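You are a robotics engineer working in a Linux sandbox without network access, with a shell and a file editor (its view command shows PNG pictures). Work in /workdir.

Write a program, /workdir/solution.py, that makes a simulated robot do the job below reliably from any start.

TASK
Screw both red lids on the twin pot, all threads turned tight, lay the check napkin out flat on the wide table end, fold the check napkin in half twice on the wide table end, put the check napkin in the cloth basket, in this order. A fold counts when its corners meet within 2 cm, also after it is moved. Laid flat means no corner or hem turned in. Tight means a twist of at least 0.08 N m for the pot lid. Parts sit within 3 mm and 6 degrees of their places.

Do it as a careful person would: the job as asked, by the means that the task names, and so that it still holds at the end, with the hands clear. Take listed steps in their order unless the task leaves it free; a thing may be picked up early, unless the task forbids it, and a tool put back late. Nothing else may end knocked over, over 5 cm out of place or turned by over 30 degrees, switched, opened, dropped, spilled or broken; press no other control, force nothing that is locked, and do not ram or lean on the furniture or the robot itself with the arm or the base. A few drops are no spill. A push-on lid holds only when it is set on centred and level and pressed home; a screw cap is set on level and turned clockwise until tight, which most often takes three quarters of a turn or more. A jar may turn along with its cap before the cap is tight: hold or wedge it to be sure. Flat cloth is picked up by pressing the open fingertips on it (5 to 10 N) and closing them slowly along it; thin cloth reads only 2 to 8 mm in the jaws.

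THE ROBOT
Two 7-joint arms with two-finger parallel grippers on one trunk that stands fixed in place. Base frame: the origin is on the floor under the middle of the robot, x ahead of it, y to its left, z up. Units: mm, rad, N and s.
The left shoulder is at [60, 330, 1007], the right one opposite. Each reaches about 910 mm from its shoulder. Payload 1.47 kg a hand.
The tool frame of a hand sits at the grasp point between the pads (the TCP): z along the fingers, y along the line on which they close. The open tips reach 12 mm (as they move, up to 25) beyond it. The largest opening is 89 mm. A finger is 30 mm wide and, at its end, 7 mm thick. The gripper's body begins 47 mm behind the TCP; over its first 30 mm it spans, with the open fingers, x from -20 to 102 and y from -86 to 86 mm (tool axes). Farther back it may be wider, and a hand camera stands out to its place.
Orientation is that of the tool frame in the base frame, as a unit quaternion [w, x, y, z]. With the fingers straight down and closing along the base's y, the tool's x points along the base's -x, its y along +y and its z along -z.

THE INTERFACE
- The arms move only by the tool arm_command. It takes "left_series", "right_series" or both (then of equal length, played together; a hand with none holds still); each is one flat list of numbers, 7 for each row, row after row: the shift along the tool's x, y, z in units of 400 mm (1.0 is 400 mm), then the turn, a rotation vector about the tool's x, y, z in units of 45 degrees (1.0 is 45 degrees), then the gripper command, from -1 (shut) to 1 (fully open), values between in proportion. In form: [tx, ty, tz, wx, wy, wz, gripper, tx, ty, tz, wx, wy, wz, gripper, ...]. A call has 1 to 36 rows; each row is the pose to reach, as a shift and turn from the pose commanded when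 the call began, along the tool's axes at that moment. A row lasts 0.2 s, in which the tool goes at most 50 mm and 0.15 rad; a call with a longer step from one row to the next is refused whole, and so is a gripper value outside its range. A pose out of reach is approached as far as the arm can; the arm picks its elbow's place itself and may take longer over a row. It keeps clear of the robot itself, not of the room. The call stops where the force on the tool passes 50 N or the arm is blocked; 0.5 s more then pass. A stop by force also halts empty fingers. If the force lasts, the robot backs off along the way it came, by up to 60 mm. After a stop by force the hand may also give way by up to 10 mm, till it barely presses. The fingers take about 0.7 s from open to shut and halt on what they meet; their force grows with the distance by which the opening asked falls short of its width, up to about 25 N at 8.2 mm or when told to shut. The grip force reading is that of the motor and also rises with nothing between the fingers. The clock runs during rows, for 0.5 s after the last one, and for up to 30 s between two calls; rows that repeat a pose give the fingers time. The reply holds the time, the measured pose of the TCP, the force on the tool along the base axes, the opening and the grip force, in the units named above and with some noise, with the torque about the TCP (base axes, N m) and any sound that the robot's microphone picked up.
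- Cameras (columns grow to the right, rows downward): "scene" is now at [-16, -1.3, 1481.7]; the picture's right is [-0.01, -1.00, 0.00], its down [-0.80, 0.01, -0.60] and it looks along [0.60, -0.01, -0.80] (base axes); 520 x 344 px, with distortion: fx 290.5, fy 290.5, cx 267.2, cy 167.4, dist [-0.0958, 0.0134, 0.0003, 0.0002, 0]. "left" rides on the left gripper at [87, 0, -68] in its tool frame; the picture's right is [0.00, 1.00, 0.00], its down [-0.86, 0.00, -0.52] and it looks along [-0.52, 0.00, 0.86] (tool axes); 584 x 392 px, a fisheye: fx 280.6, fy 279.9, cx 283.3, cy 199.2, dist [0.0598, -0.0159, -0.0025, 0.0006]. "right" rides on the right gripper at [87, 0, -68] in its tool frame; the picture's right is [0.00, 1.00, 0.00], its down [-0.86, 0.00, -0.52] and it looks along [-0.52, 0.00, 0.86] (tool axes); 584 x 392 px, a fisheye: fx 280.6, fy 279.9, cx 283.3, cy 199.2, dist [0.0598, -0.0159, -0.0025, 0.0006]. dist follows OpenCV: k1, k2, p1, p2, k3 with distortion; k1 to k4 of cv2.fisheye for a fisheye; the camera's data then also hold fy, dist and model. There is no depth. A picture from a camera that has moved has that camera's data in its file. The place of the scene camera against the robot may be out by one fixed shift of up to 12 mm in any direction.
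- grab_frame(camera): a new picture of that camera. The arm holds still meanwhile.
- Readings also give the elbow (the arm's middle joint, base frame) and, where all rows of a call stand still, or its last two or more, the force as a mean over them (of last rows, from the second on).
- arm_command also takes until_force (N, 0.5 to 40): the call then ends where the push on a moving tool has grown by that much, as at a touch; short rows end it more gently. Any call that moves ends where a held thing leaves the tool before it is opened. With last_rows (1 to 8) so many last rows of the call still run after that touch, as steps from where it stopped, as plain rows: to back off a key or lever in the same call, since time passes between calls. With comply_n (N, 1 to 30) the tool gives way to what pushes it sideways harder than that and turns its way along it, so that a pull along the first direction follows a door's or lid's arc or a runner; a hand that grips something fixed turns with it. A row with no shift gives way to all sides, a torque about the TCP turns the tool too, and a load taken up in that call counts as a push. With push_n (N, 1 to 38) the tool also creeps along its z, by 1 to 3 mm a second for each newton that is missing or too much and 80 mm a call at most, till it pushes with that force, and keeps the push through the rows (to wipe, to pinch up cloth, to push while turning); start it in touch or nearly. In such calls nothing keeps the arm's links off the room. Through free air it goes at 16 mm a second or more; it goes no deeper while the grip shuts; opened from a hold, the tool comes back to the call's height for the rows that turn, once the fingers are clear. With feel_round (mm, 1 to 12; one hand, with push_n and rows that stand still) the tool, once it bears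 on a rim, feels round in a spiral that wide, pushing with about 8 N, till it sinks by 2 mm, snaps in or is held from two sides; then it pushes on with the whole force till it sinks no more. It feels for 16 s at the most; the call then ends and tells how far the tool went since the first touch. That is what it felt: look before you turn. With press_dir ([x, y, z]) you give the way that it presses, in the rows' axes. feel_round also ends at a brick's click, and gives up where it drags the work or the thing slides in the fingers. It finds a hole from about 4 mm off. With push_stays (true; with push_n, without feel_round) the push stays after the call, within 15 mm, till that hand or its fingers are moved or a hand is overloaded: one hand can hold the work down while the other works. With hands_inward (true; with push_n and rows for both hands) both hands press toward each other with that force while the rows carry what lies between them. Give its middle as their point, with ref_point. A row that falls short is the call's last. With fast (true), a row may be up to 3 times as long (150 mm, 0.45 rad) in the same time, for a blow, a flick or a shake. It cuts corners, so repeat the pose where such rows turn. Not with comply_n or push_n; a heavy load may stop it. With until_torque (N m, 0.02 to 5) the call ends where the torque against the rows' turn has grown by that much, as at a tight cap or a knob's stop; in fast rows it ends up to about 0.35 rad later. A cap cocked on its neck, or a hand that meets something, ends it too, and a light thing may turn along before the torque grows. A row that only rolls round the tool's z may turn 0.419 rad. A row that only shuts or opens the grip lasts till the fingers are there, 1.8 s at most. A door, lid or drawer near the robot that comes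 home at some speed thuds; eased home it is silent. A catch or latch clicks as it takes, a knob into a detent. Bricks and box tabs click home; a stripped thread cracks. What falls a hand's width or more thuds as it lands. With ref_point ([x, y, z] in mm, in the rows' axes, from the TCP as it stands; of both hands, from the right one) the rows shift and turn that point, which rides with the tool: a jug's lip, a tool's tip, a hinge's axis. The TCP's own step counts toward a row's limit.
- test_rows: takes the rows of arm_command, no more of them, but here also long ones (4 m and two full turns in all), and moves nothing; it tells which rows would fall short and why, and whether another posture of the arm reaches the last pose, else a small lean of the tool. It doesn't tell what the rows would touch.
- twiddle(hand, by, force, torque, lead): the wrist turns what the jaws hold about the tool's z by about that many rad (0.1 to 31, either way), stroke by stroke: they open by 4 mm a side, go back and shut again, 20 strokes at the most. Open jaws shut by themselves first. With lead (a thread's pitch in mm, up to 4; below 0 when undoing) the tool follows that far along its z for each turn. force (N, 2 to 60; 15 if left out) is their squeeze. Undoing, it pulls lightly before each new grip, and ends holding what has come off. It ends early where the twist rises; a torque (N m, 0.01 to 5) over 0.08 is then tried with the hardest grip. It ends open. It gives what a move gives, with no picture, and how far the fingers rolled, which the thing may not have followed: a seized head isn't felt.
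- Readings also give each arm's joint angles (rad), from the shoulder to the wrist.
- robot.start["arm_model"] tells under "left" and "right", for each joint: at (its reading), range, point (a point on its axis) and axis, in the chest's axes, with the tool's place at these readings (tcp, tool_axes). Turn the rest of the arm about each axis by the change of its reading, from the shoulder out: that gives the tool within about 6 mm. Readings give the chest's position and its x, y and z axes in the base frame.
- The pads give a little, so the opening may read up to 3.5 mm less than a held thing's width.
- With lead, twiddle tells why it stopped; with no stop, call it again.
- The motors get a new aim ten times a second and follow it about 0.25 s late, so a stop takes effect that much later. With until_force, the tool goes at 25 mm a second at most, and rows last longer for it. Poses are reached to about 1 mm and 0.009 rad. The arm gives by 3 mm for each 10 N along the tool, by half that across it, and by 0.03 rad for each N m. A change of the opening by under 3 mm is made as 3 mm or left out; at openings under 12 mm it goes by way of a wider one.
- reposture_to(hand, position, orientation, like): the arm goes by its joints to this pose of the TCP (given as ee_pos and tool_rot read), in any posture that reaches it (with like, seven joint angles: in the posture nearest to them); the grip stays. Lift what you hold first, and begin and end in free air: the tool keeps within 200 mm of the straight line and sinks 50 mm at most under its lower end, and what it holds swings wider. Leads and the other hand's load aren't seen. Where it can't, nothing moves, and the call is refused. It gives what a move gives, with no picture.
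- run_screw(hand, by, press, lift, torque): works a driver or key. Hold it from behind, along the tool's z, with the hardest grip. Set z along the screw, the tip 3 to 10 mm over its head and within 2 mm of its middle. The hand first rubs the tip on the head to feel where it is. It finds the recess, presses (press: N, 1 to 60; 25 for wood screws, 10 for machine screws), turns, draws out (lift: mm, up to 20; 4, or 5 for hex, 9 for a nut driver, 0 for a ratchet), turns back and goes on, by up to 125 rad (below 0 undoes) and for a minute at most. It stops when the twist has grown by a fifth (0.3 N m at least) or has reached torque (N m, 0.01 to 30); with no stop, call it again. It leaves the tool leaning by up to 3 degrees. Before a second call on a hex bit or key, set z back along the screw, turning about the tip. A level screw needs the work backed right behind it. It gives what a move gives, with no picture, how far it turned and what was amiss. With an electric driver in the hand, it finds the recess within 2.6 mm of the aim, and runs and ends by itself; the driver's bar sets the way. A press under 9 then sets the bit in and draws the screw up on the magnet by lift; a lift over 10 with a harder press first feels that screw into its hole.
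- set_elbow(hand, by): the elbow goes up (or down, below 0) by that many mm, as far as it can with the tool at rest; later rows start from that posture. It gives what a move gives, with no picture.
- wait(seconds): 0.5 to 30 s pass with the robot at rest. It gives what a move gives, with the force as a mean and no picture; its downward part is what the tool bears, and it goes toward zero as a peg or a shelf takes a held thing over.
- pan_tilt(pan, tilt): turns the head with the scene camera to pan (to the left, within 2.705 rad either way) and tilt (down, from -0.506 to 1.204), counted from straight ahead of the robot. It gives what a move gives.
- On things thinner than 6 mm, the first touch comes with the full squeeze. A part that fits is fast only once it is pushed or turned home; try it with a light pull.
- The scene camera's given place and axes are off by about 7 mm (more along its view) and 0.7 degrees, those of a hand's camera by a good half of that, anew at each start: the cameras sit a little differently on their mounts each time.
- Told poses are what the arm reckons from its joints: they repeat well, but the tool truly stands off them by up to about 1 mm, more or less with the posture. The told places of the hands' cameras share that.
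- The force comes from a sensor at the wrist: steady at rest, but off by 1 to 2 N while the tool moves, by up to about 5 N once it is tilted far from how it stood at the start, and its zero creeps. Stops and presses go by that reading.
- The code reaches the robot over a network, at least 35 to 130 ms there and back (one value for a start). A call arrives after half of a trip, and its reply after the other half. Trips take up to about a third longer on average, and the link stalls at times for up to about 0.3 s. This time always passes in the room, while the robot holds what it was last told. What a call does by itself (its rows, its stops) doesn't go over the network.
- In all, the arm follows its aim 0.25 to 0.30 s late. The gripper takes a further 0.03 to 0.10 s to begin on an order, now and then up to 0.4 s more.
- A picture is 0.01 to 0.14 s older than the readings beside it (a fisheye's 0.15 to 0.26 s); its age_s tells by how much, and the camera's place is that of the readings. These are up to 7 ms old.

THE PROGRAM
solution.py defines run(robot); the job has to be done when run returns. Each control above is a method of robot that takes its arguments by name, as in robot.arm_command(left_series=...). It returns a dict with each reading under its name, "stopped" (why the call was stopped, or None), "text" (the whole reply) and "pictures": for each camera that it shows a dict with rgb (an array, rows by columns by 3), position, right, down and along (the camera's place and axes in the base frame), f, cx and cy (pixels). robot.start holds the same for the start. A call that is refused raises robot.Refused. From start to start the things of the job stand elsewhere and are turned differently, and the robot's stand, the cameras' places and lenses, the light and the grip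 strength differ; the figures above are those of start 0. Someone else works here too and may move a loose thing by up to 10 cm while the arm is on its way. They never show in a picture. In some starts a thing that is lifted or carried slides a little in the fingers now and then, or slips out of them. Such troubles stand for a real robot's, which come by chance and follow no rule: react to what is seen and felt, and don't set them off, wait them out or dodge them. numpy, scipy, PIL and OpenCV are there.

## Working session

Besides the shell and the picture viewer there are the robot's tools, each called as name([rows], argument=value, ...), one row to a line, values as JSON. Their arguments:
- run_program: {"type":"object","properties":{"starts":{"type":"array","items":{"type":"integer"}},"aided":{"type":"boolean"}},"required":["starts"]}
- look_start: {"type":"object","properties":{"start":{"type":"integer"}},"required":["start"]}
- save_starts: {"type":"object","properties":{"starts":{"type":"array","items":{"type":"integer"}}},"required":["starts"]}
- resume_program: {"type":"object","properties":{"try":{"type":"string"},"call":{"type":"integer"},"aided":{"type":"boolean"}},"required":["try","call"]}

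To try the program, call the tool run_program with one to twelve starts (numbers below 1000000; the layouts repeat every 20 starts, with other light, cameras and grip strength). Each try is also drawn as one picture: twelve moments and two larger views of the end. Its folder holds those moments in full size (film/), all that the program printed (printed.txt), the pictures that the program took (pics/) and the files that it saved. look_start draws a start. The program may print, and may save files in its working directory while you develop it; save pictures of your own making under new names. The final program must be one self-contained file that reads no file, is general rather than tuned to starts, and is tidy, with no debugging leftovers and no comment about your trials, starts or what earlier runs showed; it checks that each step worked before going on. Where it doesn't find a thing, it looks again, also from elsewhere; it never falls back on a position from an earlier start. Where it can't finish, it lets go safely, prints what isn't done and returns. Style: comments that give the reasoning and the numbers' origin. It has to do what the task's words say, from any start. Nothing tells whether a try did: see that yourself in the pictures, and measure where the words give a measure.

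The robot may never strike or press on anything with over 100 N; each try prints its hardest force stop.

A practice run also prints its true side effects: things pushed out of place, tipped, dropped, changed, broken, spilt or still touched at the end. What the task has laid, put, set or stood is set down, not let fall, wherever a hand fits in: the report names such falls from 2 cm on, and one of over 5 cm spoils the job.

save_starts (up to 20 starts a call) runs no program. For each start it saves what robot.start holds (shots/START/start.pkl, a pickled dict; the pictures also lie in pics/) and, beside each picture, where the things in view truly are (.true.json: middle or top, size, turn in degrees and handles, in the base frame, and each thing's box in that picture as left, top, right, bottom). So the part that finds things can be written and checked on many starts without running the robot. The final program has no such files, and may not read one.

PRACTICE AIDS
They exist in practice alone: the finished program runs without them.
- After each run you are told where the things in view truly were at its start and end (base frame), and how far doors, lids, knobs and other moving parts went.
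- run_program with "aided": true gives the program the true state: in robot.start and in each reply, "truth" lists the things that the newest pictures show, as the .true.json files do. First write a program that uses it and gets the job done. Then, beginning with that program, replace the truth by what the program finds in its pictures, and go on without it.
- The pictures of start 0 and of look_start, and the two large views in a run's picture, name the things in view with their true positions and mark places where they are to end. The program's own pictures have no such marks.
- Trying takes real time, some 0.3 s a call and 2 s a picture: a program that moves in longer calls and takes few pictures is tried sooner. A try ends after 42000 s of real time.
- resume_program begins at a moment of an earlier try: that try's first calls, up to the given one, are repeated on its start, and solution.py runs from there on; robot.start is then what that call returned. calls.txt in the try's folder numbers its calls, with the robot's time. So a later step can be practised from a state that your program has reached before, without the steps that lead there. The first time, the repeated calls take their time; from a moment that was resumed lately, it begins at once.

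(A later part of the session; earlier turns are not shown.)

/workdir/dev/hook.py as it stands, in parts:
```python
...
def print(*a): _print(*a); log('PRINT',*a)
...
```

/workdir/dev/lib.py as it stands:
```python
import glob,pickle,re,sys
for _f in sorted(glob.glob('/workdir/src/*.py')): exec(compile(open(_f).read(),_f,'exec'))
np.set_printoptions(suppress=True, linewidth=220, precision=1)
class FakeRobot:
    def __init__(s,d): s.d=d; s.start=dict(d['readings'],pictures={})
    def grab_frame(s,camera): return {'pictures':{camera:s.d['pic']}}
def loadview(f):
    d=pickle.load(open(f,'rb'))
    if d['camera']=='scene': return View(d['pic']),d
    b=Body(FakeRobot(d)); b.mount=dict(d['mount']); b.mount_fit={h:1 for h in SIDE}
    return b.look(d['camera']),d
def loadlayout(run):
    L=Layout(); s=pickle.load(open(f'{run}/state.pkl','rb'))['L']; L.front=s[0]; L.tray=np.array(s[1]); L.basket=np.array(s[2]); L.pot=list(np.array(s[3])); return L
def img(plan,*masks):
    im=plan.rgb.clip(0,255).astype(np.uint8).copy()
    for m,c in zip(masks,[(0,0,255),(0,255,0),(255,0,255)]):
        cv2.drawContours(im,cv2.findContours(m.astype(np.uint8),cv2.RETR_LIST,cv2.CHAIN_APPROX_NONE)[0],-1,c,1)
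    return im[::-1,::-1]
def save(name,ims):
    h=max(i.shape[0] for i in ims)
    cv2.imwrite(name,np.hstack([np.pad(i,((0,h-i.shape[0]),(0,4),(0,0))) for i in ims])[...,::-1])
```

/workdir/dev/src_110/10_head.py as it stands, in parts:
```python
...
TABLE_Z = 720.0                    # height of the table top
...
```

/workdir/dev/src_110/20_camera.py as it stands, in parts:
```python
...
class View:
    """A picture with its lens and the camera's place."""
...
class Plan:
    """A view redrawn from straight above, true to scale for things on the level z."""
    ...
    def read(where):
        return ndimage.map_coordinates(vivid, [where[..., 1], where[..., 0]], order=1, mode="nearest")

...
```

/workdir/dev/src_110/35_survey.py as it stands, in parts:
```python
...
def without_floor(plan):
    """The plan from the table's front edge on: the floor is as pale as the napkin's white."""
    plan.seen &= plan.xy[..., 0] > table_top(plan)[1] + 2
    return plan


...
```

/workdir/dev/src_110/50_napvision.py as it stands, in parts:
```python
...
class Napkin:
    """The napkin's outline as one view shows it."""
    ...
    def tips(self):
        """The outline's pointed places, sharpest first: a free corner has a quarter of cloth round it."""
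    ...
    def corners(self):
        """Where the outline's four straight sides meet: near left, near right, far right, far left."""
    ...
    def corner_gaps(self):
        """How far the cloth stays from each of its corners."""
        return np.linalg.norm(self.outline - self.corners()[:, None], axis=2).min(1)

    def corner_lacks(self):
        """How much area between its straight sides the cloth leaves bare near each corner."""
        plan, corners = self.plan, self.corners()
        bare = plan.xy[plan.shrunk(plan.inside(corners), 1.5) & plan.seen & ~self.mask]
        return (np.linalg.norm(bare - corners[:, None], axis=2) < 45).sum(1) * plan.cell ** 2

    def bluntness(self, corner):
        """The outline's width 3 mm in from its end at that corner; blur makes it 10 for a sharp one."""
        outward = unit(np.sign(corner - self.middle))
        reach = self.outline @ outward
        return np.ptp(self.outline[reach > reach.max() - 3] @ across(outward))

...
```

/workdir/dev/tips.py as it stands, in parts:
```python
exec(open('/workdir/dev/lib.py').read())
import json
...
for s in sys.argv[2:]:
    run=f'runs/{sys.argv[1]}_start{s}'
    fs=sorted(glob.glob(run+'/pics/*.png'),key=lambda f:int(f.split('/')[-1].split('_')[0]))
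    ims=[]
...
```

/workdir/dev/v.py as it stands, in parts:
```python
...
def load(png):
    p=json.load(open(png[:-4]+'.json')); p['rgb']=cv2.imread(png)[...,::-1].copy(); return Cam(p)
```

View /tmp/tips.png

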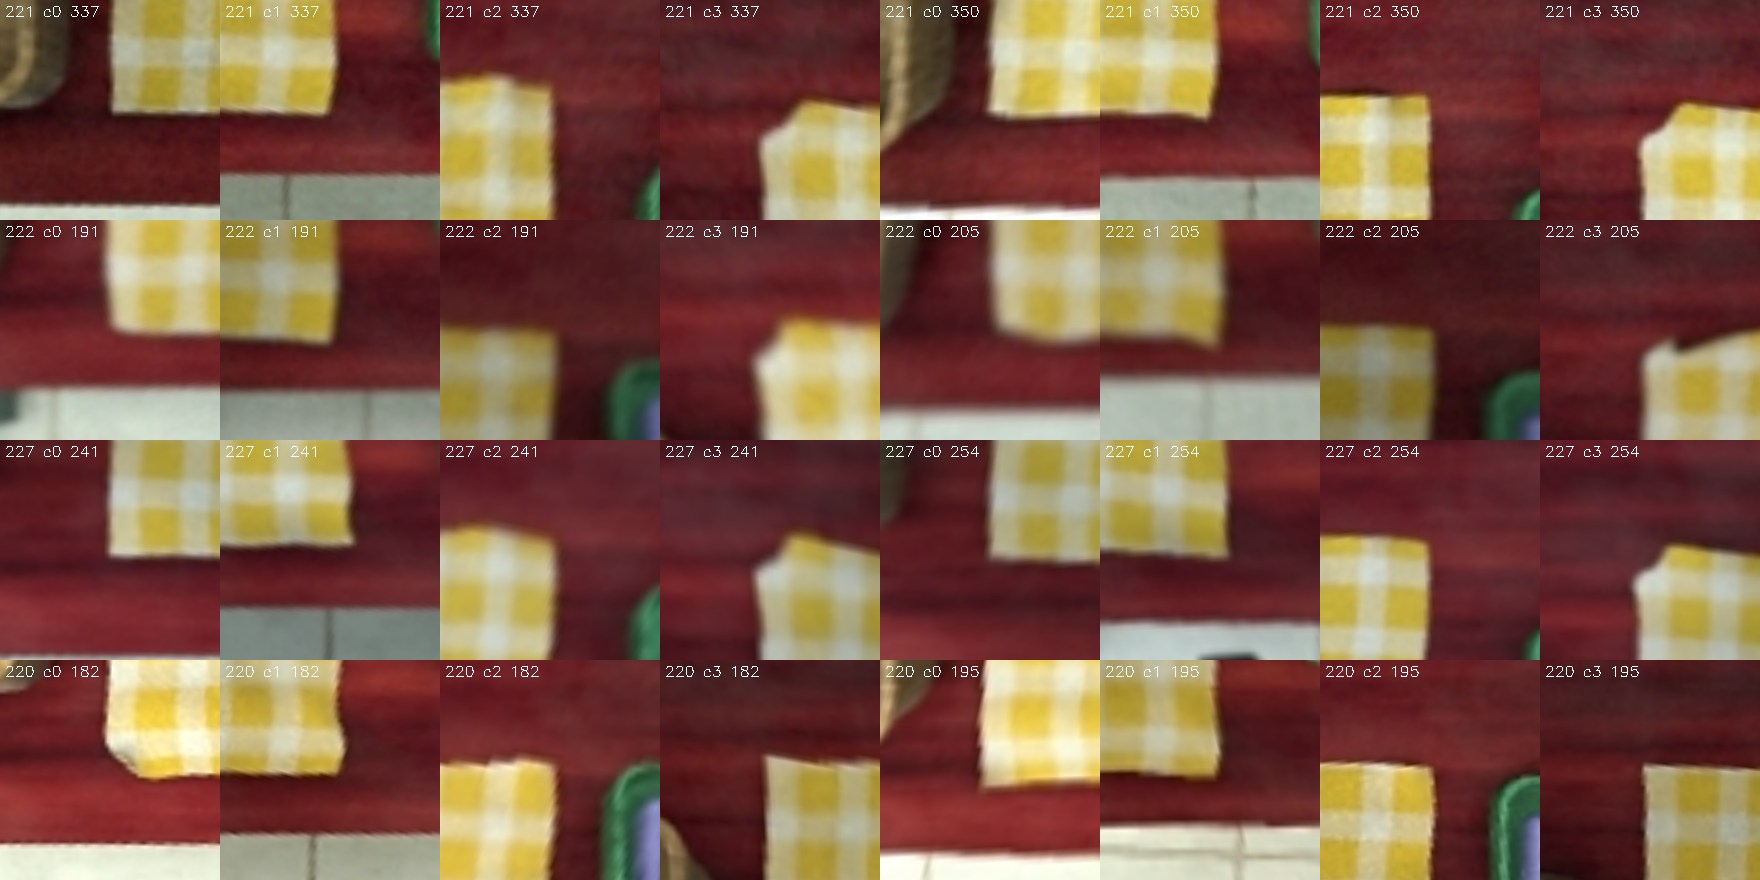

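```bash
cd /workdir && cat > dev/tips2.py <<'EOF'
exec(open('/workdir/dev/lib.py').read())
import json
from PIL import Image
def view(f):
    p=json.load(open(f[:-3]+'json')); p['rgb']=np.array(Image.open(f).convert('RGB')); return View(p)
def nap(v,half):
    aim=v.place+v.axes[2]*(TABLE_Z-v.place[2])/v.axes[2][2]
    n=Napkin(without_floor(Plan(v,aim[:2],(330,400),TABLE_Z+2,2.0)))
    return Napkin(without_floor(Plan(v,n.middle,half)))
rows=[]
for s in sys.argv[2:]:
    run=f'runs/{sys.argv[1]}_start{s}'
    fs=sorted(glob.glob(run+'/pics/*.png'),key=lambda f:int(f.split('/')[-1].split('_')[0]))
    ims=[]
    for k in range(-17,-9):
        try:
            v=view(fs[k]); n=nap(v,(170,235)); c=n.corners()
            print(s,fs[k].split('/')[-1],v.place.round(),'gaps',n.corner_gaps().round(1),'lacks',np.round(n.corner_lacks()),'blunt',[round(n.bluntness(x),1) for x in c])
            p=Plan(v,c[3],(45,45),TABLE_Z+2,0.4)
            im=np.ascontiguousarray(img(p)); im=cv2.resize(im,(220,220))
        except Exception as e:
            print(s,fs[k],e); im=np.zeros((220,220,3),np.uint8)
        cv2.putText(im,f'{s} c3 {fs[k].split("/")[-1][:9]}',(4,16),0,0.5,(255,255,255),1); ims.append(im)
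    rows.append(np.hstack(ims))
cv2.imwrite('/tmp/tips.png',np.vstack(rows)[...,::-1])
EOF
python3 dev/tips2.py 110 221 222 227; sed -n '225,262p' runs/110_start227/calls.txt | cut -c1-160
```

```text
221 309_right.png [ 741. -126. 1130.] gaps [3.1 1.1 2.3 9.8] lacks [15.  0. 15. 70.] blunt [np.float64(11.3), np.float64(10.6), np.float64(9.9), np.float64(25.5)]
221 312_right.png [ 546.  -71. 1130.] gaps [3.6 1.3 3.  8.8] lacks [24.  0. 30. 70.] blunt [np.float64(9.9), np.float64(11.3), np.float64(11.3), np.float64(15.6)]
221 324_right.png [ 743. -127. 1130.] gaps [2.  0.5 1.9 9.7] lacks [ 0.  0.  8. 80.] blunt [np.float64(11.3), np.float64(11.3), np.float64(9.9), np.float64(25.5)]
221 328_right.png [ 544.  -71. 1130.] gaps [2.7 1.3 2.6 7.9] lacks [ 1.  0. 13. 66.] blunt [np.float64(9.9), np.float64(12.7), np.float64(11.3), np.float64(15.6)]
221 335_right.png [ 742. -127. 1131.] gaps [ 1.5  1.2  1.4 10.8] lacks [ 6.  0.  4. 83.] blunt [np.float64(11.3), np.float64(12.7), np.float64(11.3), np.float64(28.3)]
221 337_right.png [ 545.  -72. 1130.] gaps [2.8 1.6 2.2 9.7] lacks [19.  1. 14. 74.] blunt [np.float64(11.3), np.float64(12.7), np.float64(14.1), np.float64(25.5)]
221 350_right.png [ 742. -127. 1130.] gaps [3.  1.3 1.9 9.7] lacks [12.  0. 14. 66.] blunt [np.float64(11.3), np.float64(11.3), np.float64(9.9), np.float64(28.3)]
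221 352_right.png [ 546.  -72. 1129.] gaps [3.4 1.8 1.8 9.6] lacks [19.  2. 17. 70.] blunt [np.float64(9.9), np.float64(11.3), np.float64(9.9), np.float64(26.9)]
222 163_right.png [461. -25. 981.] gaps [ 6.8  1.7  0.1 20.9] lacks [ 0. 10.  0.  0.] blunt [np.float64(15.6), np.float64(31.8), np.float64(5.7), np.float64(13.4)]
222 runs/110_start222/pics/172_scene.png the table is not in view
222 runs/110_start222/pics/178_right.png the napkin is not in view
222 185_right.png [ 448.   64. 1142.] gaps [4.5 1.7 4.8 8.1] lacks [13.  0. 42. 79.] blunt [np.float64(14.1), np.float64(11.3), np.float64(9.9), np.float64(26.9)]
222 187_left.png [ 635.   71. 1131.] gaps [ 5.4  2.   6.1 10.3] lacks [ 27.   0. 125. 114.] blunt [np.float64(15.6), np.float64(12.7), np.float64(11.3), np.float64(25.5)]
222 191_left.png [ 352.   46. 1130.] gaps [4.8 1.1 5.6 6.9] lacks [21.  0. 59. 30.] blunt [np.float64(12.7), np.float64(14.1), np.float64(11.3), np.float64(26.9)]
222 205_left.png [ 635.   71. 1130.] gaps [7.3 1.  2.9 8.8] lacks [ 73.   0.   4. 192.] blunt [np.float64(11.3), np.float64(11.3), np.float64(11.3), np.float64(12.0)]
222 207_left.png [ 350.   47. 1130.] gaps [6.3 1.7 3.7 6.6] lacks [78.  0.  9. 64.] blunt [np.float64(9.9), np.float64(12.7), np.float64(14.1), np.float64(14.1)]
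227 214_right.png [ 705.  -20. 1130.] gaps [1.7 0.4 2.1 8.8] lacks [ 3.  7.  7. 58.] blunt [np.float64(11.3), np.float64(11.3), np.float64(11.3), np.float64(25.5)]
227 216_right.png [ 471.   36. 1130.] gaps [0.9 3.3 3.1 6.9] lacks [ 0. 56. 10. 33.] blunt [np.float64(11.3), np.float64(9.9), np.float64(14.1), np.float64(25.5)]
227 229_right.png [ 703.  -18. 1129.] gaps [2.1 0.7 1.7 8.2] lacks [10.  0.  0. 48.] blunt [np.float64(9.9), np.float64(11.3), np.float64(11.3), np.float64(25.5)]
227 231_right.png [ 471.   36. 1130.] gaps [2.  1.3 2.5 6.9] lacks [ 1. 44.  5. 39.] blunt [np.float64(11.3), np.float64(10.6), np.float64(14.1), np.float64(26.9)]
227 239_right.png [ 703.  -19. 1130.] gaps [3.1 0.4 1.5 6.5] lacks [13.  0.  0. 36.] blunt [np.float64(12.7), np.float64(11.3), np.float64(11.3), np.float64(24.0)]
227 241_right.png [ 471.   34. 1129.] gaps [1.4 2.2 2.6 5.2] lacks [ 0. 31.  4. 17.] blunt [np.float64(9.9), np.float64(9.9), np.float64(12.7), np.float64(24.0)]
227 254_right.png [ 703.  -20. 1131.] gaps [2.  1.9 2.  6.6] lacks [ 7.  0.  8. 30.] blunt [np.float64(9.9), np.float64(11.3), np.float64(11.3), np.float64(24.0)]
227 258_right.png [ 472.   35. 1130.] gaps [1.9 1.8 2.5 5.5] lacks [ 7. 26.  6. 15.] blunt [np.float64(11.3), np.float64(9.9), np.float64(12.7), np.float64(26.9)]
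225 532.1 s arm_command
226 533.3 s arm_command
227 535.4 s arm_command
228 537.0 s arm_command
229 540.8 s arm_command
230 540.9 s grab_frame
231 547.0 s arm_command
232 547.1 s grab_frame
233 548.7 s reposture_to
234 552.2 s arm_command
235 555.6 s arm_command
236 555.7 s grab_frame
237 555.8 s grab_frame
238 557.7 s arm_command
239 560.0 s arm_command
240 568.3 s arm_command
241 570.1 s arm_command
242 573.7 s arm_command
243 579.0 s arm_command
244 580.0 s arm_command
245 581.3 s arm_command
246 582.9 s arm_command
247 585.0 s arm_command
248 586.9 s arm_command
249 588.5 s arm_command
250 595.0 s arm_command
251 595.1 s grab_frame
252 597.9 s reposture_to
253 603.9 s arm_command
254 604.0 s grab_frame
255 610.2 s arm_command
256 610.3 s grab_frame
257 612.8 s arm_command
258 615.0 s arm_command
259 618.1 s arm_command
260 619.4 s arm_command
261 624.8 s arm_command
262 625.9 s arm_command
```

View /tmp/tips.png

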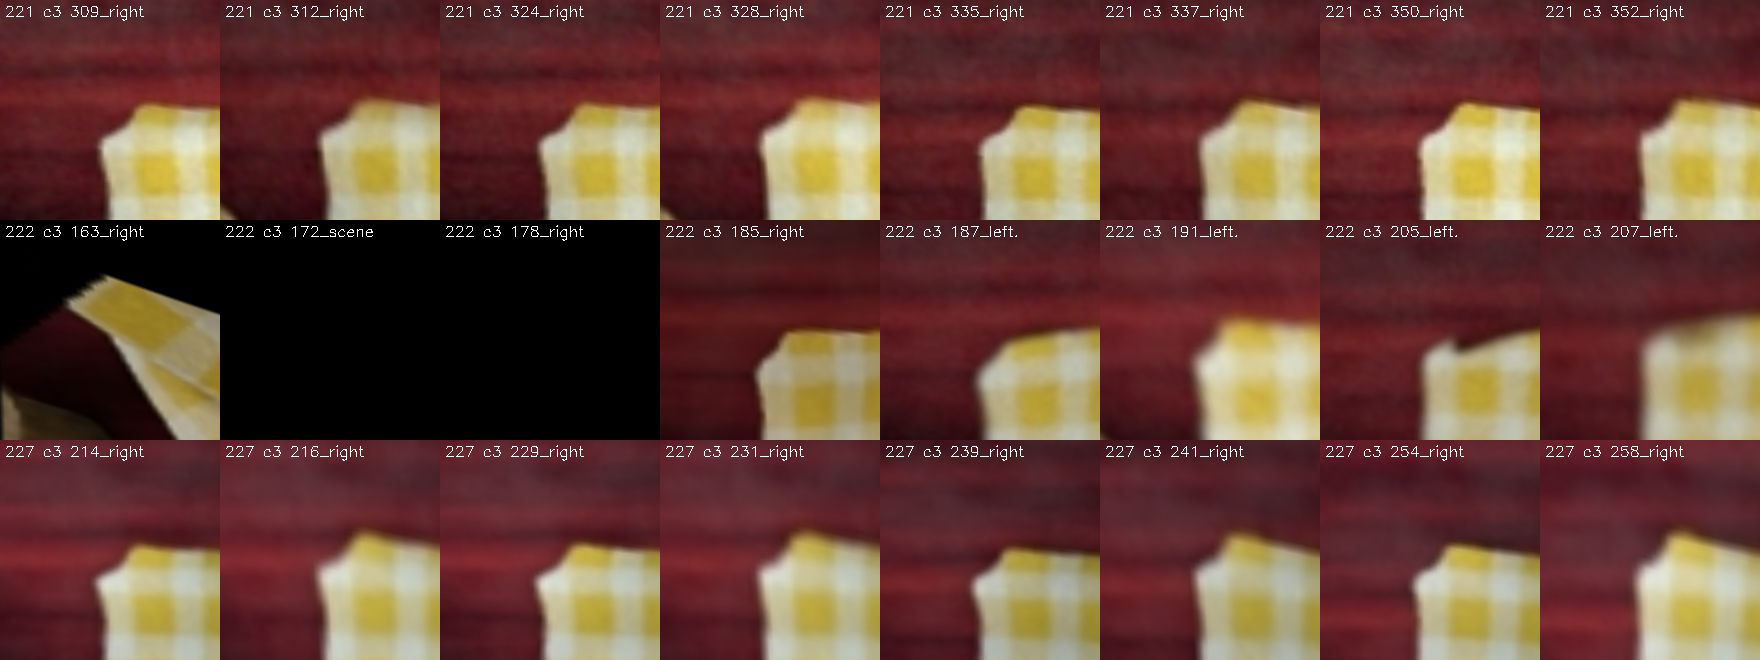

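```bash
cd /workdir && cat src/50_napvision.py; cat dev/hook.py; cat dev/build.sh; ls dev
```

```text
# ---------------------------------------------------------------- seeing the napkin

PINCH = 32.0    # opening before a pinch: it gathers a pleat half as high


class Napkin:
    """The napkin's outline as one view shows it."""

    def __init__(self, plan):
        self.plan, self.mask = plan, cloth_mask(plan)
        self.area = self.plan.area(self.mask)
        if self.area < 50 * 50:
            raise Setback("the napkin is not in view")
        contour = max(cv2.findContours(self.mask.astype(np.uint8), cv2.RETR_EXTERNAL, cv2.CHAIN_APPROX_NONE)[0], key=len)
        self.outline = self.plan.xy[contour[:, 0, 1], contour[:, 0, 0]]
        self.middle = self.plan.xy[self.mask].mean(0)

    def extreme(self, direction):
        return self.outline[(self.outline @ direction).argmax()]

    def tips(self):
        """The outline's pointed places, sharpest first: a free corner has a quarter of cloth round it."""
        share = self.plan.at(self.plan.mean(self.mask | ~self.plan.seen, np.ones_like(self.mask), 7), self.outline)
        found = []
        for index in np.argsort(share):
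            if (not found or share[index] < 0.42) and all(distance(self.outline[index], other) > 45 for other in found):
                found.append(self.outline[index])
        return found

    def corners(self):
        """Where the outline's four straight sides meet: near left, near right, far right, far left."""
        box = cv2.boxPoints(cv2.minAreaRect(self.outline.astype(np.float32))).astype(float)
        box = box[np.argsort([-bearing(corner - box.mean(0)) % 360 for corner in box])][[2, 1, 0, 3]]
        ways = np.array([unit(way) for way in np.roll(box, -1, 0) - box])
        nearest = np.argmin([np.abs((self.outline - start) @ across(way)) for start, way in zip(box, ways)], 0)
        lines = []
        for index, (start, way, length) in enumerate(zip(box, ways, side_lengths(box))):
            # The corners themselves may be round or curled, so a side's ends are left out.
            side = self.outline[(nearest == index) & (np.abs((self.outline - start) @ way / length - 0.5) < 0.42)]
            if len(side) < 20:
                return box
            line = cv2.fitLine(side.astype(np.float32), cv2.DIST_HUBER, 1.0, 0.01, 0.01).ravel()
            lines.append([*across(line[:2]), across(line[:2]) @ line[2:]])
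        pairs = np.stack([np.roll(lines, 1, 0), lines], 1)
        return np.linalg.solve(pairs[..., :2], pairs[..., 2:])[..., 0]

    def wave(self, place, direction):
        """The checks' swing along that direction round that place; its phase tells where white lies."""
        plan = self.plan
        # A window of about one check's radius tells directions some 10 degrees apart.
        cloth = plan.shrunk(self.mask & plan.seen, 4)
        swing = np.exp(-((plan.xy - place) ** 2).sum(-1) / (2 * 24 ** 2)) * cloth * (plan.blueness - plan.mean(plan.blueness, cloth, 12))
        return (swing * np.exp(2j * np.pi * (plan.xy - place) @ direction / CHECK)).sum()

    def stripes(self, place, direction):
        """How strongly the checks round that place repeat along and across that direction."""
        return sum(abs(self.wave(place, way)) ** 2 for way in (direction, across(direction)))

    def to_middle(self, place, along):
        """How far along from a place within 6 mm of it the uppermost layer's middle line runs."""
        white = np.angle(self.wave(place, along)) / (2 * np.pi) * CHECK
        return min(white + np.array([MIDDLE_OFF_WHITE, -MIDDLE_OFF_WHITE]), key=abs)

    def to_edge(self, place, outward):
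        """How far outward from a place near it the outline runs."""
        ahead, aside = np.array([outward, across(outward)]) @ (self.outline - place).T
        ahead = ahead[(np.abs(aside) < 12) & (np.abs(ahead) < 45)]
        if not len(ahead):
            raise Setback("the napkin's edge isn't where it was")
        return float(np.median(ahead))

    def shear(self):
        """How far to the left of the far hem's middle the near hem's lies, by the open napkin's checks."""
        corners = self.corners()
        along = lengthwise(corners)
        waves = np.array([self.wave(corners.mean(0) + by * across(along), along) for by in (-115, 0, 115)])
        # Cut off by the hems, the outer windows are centred only 218 apart.
        return np.angle(waves[1:] / waves[:-1]).sum() / (2 * np.pi) * CHECK * SHORT / 218

    def corner_gaps(self):
        """How far the cloth stays from each of its corners."""
        return np.linalg.norm(self.outline - self.corners()[:, None], axis=2).min(1)

    def corner_lacks(self):
        """How much area between its straight sides the cloth leaves bare near each corner."""
        plan, corners = self.plan, self.corners()
        bare = plan.xy[plan.shrunk(plan.inside(corners), 1.5) & plan.seen & ~self.mask]
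        return (np.linalg.norm(bare - corners[:, None], axis=2) < 45).sum(1) * plan.cell ** 2

    def bluntness(self, corner):
        """The outline's width 3 mm in from its end at that corner; blur makes it 10 for a sharp one."""
        outward = unit(np.sign(corner - self.middle))
        reach = self.outline @ outward
        return np.ptp(self.outline[reach > reach.max() - 3] @ across(outward))

    def pinch_near(self, layout, hand, goal, closings, yaw=None, margin=2):
        """The pinch nearest to goal, along one of these directions, with both fingertips wholly on cloth."""
        places = goal + np.moveaxis(np.mgrid[-70:71:2, -70:71:2], 0, -1).reshape(-1, 2)
        places = places[np.argsort(np.linalg.norm(places - goal, axis=1))]
        cloth, options = self.plan.shrunk(self.mask, margin), []
        for closing in closings:
            pads = np.array([side * (PINCH / 2 + depth) * closing + width * across(closing) for side in (1, -1)
                             for depth in (0, FINGER_THICKNESS) for width in np.linspace(-0.5, 0.5, 5) * FINGER_WIDTH])
            fits = places[self.plan.at(cloth, places[:, None] + pads).min(1) > 0.5]
            for place in np.concatenate([fits[:20], fits[20::25]]):
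                with suppress(Setback):
                    pose = pinch_pose(layout, hand, place, closing, yaw=yaw)
                    # A leaning finger holds with its corner only: 3 degrees count as a millimetre.
                    options.append((distance(place, goal) + np.hypot(*pose.lean) / 3, pose))
                    break
        if not options:
            raise Setback("no place to pinch the napkin")
        return min(options, key=lambda option: option[0])[1]


def side_lengths(corners):
    """Of the near, right, far and left side."""
    return np.linalg.norm(corners - np.roll(corners, -1, 0), axis=1)


def lengthwise(corners):
    """The direction from the right side's middle to the left one's."""
    near_left, near_right, far_right, far_left = corners
    return unit(near_left + far_left - near_right - far_right)


def lowest_corner(views, place, toward):
    """Where the sight lines to the lowest yellow of the napkin that hangs over that place meet.

    Also returns by how much they miss each other: two low corners may each be lowest in one view."""
    axes = wall_axes(toward)
    # From 215 mm up, the sight lines pass over the basket and all else that is tan.
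    centre, sights = axes @ above(place, 335), []
    for view in views:
        plan = Plan(view.turned(axes), centre, (120, 200), centre[2])
        yellow = plan.opened(pale(plan) & (plan.blueness < -0.35) & (plan.redness > -0.05), 4)
        points = plan.xy[yellow & best_patch(plan.closed(yellow, 22), yellow)]
        if len(points) < 200:
            return None, np.inf
        lowest = points[points[:, 0] < points[:, 0].min() + 5].mean(0)
        sights.append(unit(np.array([*lowest, centre[2]]) @ axes - view.place))
    apart = views[1].place - views[0].place
    lengths = np.linalg.lstsq(np.transpose([sights[0], -sights[1]]), apart, rcond=None)[0]
    ends = [view.place + length * sight for view, length, sight in zip(views, lengths, sights)]
    return np.mean(ends, 0), distance(*ends)


def pinch_pose(layout, hand, place, closing, opening=PINCH, yaw=None):
    """The hand on the table at that place, turned near that yaw or else with its camera to the left.

    Both fingertips must touch, so the hand may lean only about the line on which they close."""
    turn = arm_bearing(hand, place)
    outward = across(closing) * np.sign(across(closing) @ heading(turn))
    first = jaw_yaw(closing, 225 + turn if yaw is None else yaw)
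    for yaw in (first, first - 180, first + 180):
        for lean in range(0, 46, 2):
            pose = Pose(above(place, FINGER_WIDTH / 2 * np.sin(np.radians(lean))), yaw, lean * outward, opening)
            if within_reach(hand, pose):
                if 10 < yaw - turn < 350 and layout.has_room(pose):
                    return pose
                break
    raise Setback("no room or reach for a pinch")

# ======== DEV HOOK (not part of the final program)
import pickle, time as _time
np.set_printoptions(suppress=True, linewidth=220, precision=1)
_LOG=[]; _N=[0]; _T0=_time.time()
def log(*a):
    if not _LOG: _LOG.append(open('log.txt','w'))
    _print(*a,file=_LOG[0],flush=True)
_print=print
def print(*a): _print(*a); log('PRINT',*a)
def truth(b,name): return [t for t in b.readings.get('truth') or [] if t['name']==name]
def tline(b):
    if not b.readings.get('truth'): return ''
    if getattr(b,'stage','lids')=='lids':
        return ' | '+' '.join(f"{t['name'][-3:]}{[int(v) for v in t['centre']]}{t['yaw']:.0f}/{t['tilt']}".replace(' ','') for t in b.readings['truth'] if 'pot' in t['name'] and 'tray' not in t['name'])
    t=truth(b,'check napkin')
    return f" | {np.array(t[0]['own_corners']).astype(int).tolist()} top{t[0]['top_z']:.0f} o{t[0]['lies_open']}".replace(', ',',') if t else ''
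_send=Body.send
def send(b,series,options):
    r=_send(b,series,options); _N[0]+=1; s=f"#{_N[0]} t={b.readings['clock']:.1f} "
    for h in series:
        p=b.pose(h); g=series[h][-1]
        s+=f"{h[0].upper()}{np.round(p.tip-[0,0,720],1).tolist() if p.tip[2]<735 else np.round(p.tip-[0,0,720]).astype(int).tolist()} y{p.yaw:.0f} l{np.round(p.lean).astype(int).tolist()} e{distance(p.tip,g.tip):.1f} op{b.opening(h)} F{b.force(h).tolist()} tz{b.twist(h)} j={np.round(b.readings[h+'_joint angles'],1).tolist()} ".replace(', ',',')
    snd=[l for l in b.readings['text'].split('\n') if 'sound' in l or 'heard' in l or 'short' in l]
    log(s,options or '',('ASKED' if 'asked' in r else r[:200]) if r else '',snd or '',tline(b).strip()); return r
Body.send=send
_pic=Body.picture
def picture(b,camera):
    r=b.robot.grab_frame(camera=camera); _N[0]+=1
    if 'truth' in r: b.readings['truth']=r['truth']
    p=r['pictures'][camera]
    pickle.dump({'pic':p,'readings':{k:v for k,v in b.readings.items() if k not in('pictures','arm_model')},'mount':b.mount,'camera':camera},open(f'v{_N[0]:03d}_{camera}.pkl','wb'))
    log(f'#{_N[0]} pic',camera); return p
Body.picture=picture
_init=Body.__init__
def init(b,robot):
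    _init(b,robot)
    if not hasattr(robot,'_w'):
        robot._w=1; f=robot.reposture_to
        def g(**k):
            _N[0]+=1; h=k['hand']
            try: r=f(**k)
            except robot.Refused as e: log(f'#{_N[0]} reposture REFUSED',e); raise
            log(f'#{_N[0]} t={r["clock"]:.1f} reposture',h,b.readings[h+'_joint angles'],r[h+'_joint angles'],r['stopped'] or ''); return r
        robot.reposture_to=g
    for h in SIDE:
        if b.readings[h+'_finger_force']>8: b.asked[h]=0 if b.opening(h)<20 else 45
Body.__init__=init

def start(robot):
    b=Body(robot); b.stage='nap'; L=Layout()
    if robot.start['clock']<0.1:
        b.park('left','right'); robot.pan_tilt(pan=0,tilt=0.92); _N[0]+=1
        L.survey(View(b.picture('scene')),(620,0),(380,850))
        for p in truth(b,'twin pot'): L.pot=[np.array(p['centre'][:2])+s*41*heading(p['yaw']) for s in (1,-1)]
    else:
        key=robot.start['clock']; STATE=min(STATES,key=lambda s:distance(s['key'],key)); b.n=STATE['n']; log('STATE',b.n)
        L.front,L.tray,L.basket,*pot=map(np.array,STATE['L']); L.pot=list(pot[0]) if pot else []
        b.mount={h:np.array(m) for h,m in STATE['mount'].items()}; b.mount_fit={h:1 for h in SIDE}
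    return b,L
def keep(b,L): pickle.dump({'L':(L.front,L.tray.round(1).tolist(),L.basket.round(1).tolist(),np.round(L.pot,1).tolist()),'mount':{h:m.tolist() for h,m in b.mount.items()}},open('state.pkl','wb'))
def skew(c): return distance(c[0],c[2])-distance(c[1],c[3])
def report(n):
    c=n.corners(); log('SEEN',c.round().astype(int).tolist(),'sides',side_lengths(c).round().astype(int).tolist(),'gaps',n.corner_gaps().round().astype(int).tolist(),'area',round(n.area/LONG/SHORT,3))
_ov=overview
def overview(b,L):
    n=_ov(b,L); keep(b,L); log('gap',round(L.gap),L.spot(0).round()); report(n); return n
def _named(f):
    def g(*a,**k):
        log('>>',f.__name__); return f(*a,**k)
    return g
for _k in 'swap_to_flap catch_lowest take_long_hem take_near_hem lay_back draw_out put_down fold_lengthwise fold_crosswise put_in_basket make_room iron smooth take_crest'.split(): globals()[_k]=_named(globals()[_k])
def spreadof(b):
    t=truth(b,'check napkin')
    if t:
        c=np.array(t[0]['own_corners']); return np.linalg.norm(c[:,None]-c,axis=2).round(1)[np.triu_indices(4,1)].tolist()
_le=lid_edge
def lid_edge(v,p):
    r=_le(v,p); log('edge',round(r,1)); return r
_hi=home_in
def home_in(*a):
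    r=_hi(*a); log('home',np.round(r,1)); return r
_hang=hang
def hang(b,*a):
    r=_hang(b,*a); t=truth(b,'check napkin'); s=''
    if t:
        c=np.array(t[0]['own_corners'])
        for h in SIDE:
            d=np.linalg.norm(c-b.pose(h).tip,axis=1); s+=f' {h[0]}:c{d.argmin()}@{d.min():.0f}'
    log('HANG',round(r),s); return r
_pn=Napkin.pinch_near
def _pn2(n,L,hand,goal,*a,**k):
    r=_pn(n,L,hand,goal,*a,**k); log('GOAL',hand,np.round(goal).astype(int).tolist(),'->',np.round(r.tip[:2]).astype(int).tolist(),round(r.yaw)); return r
Napkin.pinch_near=_pn2
_lc=lowest_corner
def lowest_corner(*a):
    r=_lc(*a); log('LOWEST',None if r[0] is None else np.round(r[0]).astype(int).tolist(),np.round(r[1])); return r
_uh=upper_half
def upper_half(f,o):
    r=_uh(f,o); log('UPPER',r,round(np.log(f.stripes(o,heading(-62))/f.stripes(o,heading(62))),1)); return r
_ho=hangs_open
def hangs_open(b):
    r=_ho(b); log('OPEN',r); return r
def cs(b): return np.array(truth(b,'check napkin')[0]['own_corners']) if truth(b,'check napkin') else None
_ms=measure; _L=[]
def measure(b,near,*a):
    r=_ms(b,near,*a)
    t=truth(b,'check napkin')
    log('MEAS',r.round().astype(int).tolist(),side_lengths(r).astype(float).round(1).tolist(),'strip',round(strip_error(r),1),'packet',round(packet_error(r),1))
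    if t: log('TRUE',np.array(t[0]['own_corners']).astype(int).tolist(),spreadof(b),'top',t[0]['top_z'],t[0]['lies_open'])
    return r
_dn=do_napkin
def do_napkin(b,L):
    b.stage='nap'; log('NAPKIN t',b.readings['clock'],round(_time.time()-_T0)); return _dn(b,L)
_tv=two_views
def two_views(b,near,height,*a):
    r=_tv(b,near,height,*a)
    if height==410:
        c=mean_corners(r); own=cs(b); s=''
        if own is not None:
            o=np.array([own[np.linalg.norm(own[:,:2]-p,axis=1).argmin()] for p in c]); off=np.median(o[:,:2]-c,0)
            s=' '.join(f"c{np.linalg.norm(own[:,:2]-c[k],axis=1).argmin()}:in{(o[k,:2]-off-c[k])@unit(np.sign(c.mean(0)-c[k])):.0f}z{o[k,2]-720:.0f}" for k in range(4))+f' off{off.round()} tskew {skew(o[:,:2]):.0f}'
        log('FLAT blunt',[int(r[k//2].bluntness(c[k])) for k in range(4)],'over',[int(r[1-k//2].bluntness(c[k])) for k in range(4)],'lack',np.mean([n.corner_lacks() for n in r],0).astype(int).tolist(),'shear',round(np.mean([n.shear() for n in r]),1),s,truth(b,'check napkin')[0]['lies_open'] if own is not None else '')
    return r
_pc=plan_crosswise
def plan_crosswise(*a):
    g,s=_pc(*a); log('PLAN',{h:np.round(p.lean).tolist() for h,p in g.items()},round(s)); return g,s
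_tm=Napkin.to_middle
def _tm2(n,p,a):
    r=_tm(n,p,a); log('MIDDLE',np.round(p).tolist(),round(r,1)); return r
Napkin.to_middle=_tm2
_ir=iron
def iron(b,L,c,curls,ends,by):
    log('IRON',{h[0]:curls[i] for h,i in ends.items()},list(ends.values()),round(by,1)); return _ir(b,L,c,curls,ends,by)
#!/bin/bash
cd /workdir; cat src/*.py "$@" > solution.py; python3 -m py_compile solution.py && rm -rf __pycache__
after.py
arm.py
base.py
blunt.py
both.sh
build.sh
c1.py
c2.py
cal.py
cal2.py
chk1.py
chk2.py
col.py
corn.py
corn2.py
curl.py
cv4.py
cv5.py
cv6.py
e1.py
e10.py
e2.py
e3.py
e4.py
e5.py
e6.py
e7.py
e8.py
e9.py
ed.py
elbow.py
f1.py
f2.py
face.py
fan.py
final_110.py
fl.py
full.py
hook.py
i1.py
i2.py
i3.py
k1.py
k2.py
k3.py
k4.py
k5.py
k6.py
l1.py
lag.py
lg.sh
lg2.sh
lib.py
mk.sh
mont.py
n1.py
n2.py
n3.py
n4.py
n5.py
nk.py
nk2.py
nk3.py
nk4.py
nk5.py
nk6.py
offs.py
offs2.py
p1.py
p2.py
ph.py
pv.py
q1.py
q10.py
q11.py
q12.py
q13.py
q14.py
q15.py
q16.py
q17.py
q18.py
q2.py
q20.py
q21.py
q22.py
q23.py
q3.py
q4.py
q5.py
q6.py
q7.py
q8.py
q9.py
ql.sh
raw.py
rb.sh
s1.py
sc.py
snap.py
snap2.py
src_056
src_090
src_096
src_098
src_110
stages.py
step.sh
sum.py
sv.py
sv2.py
t.py
tips.py
tips2.py
top.sh
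tr1.py
undef.py
v.py
z.py
z2.py
z3.py
```

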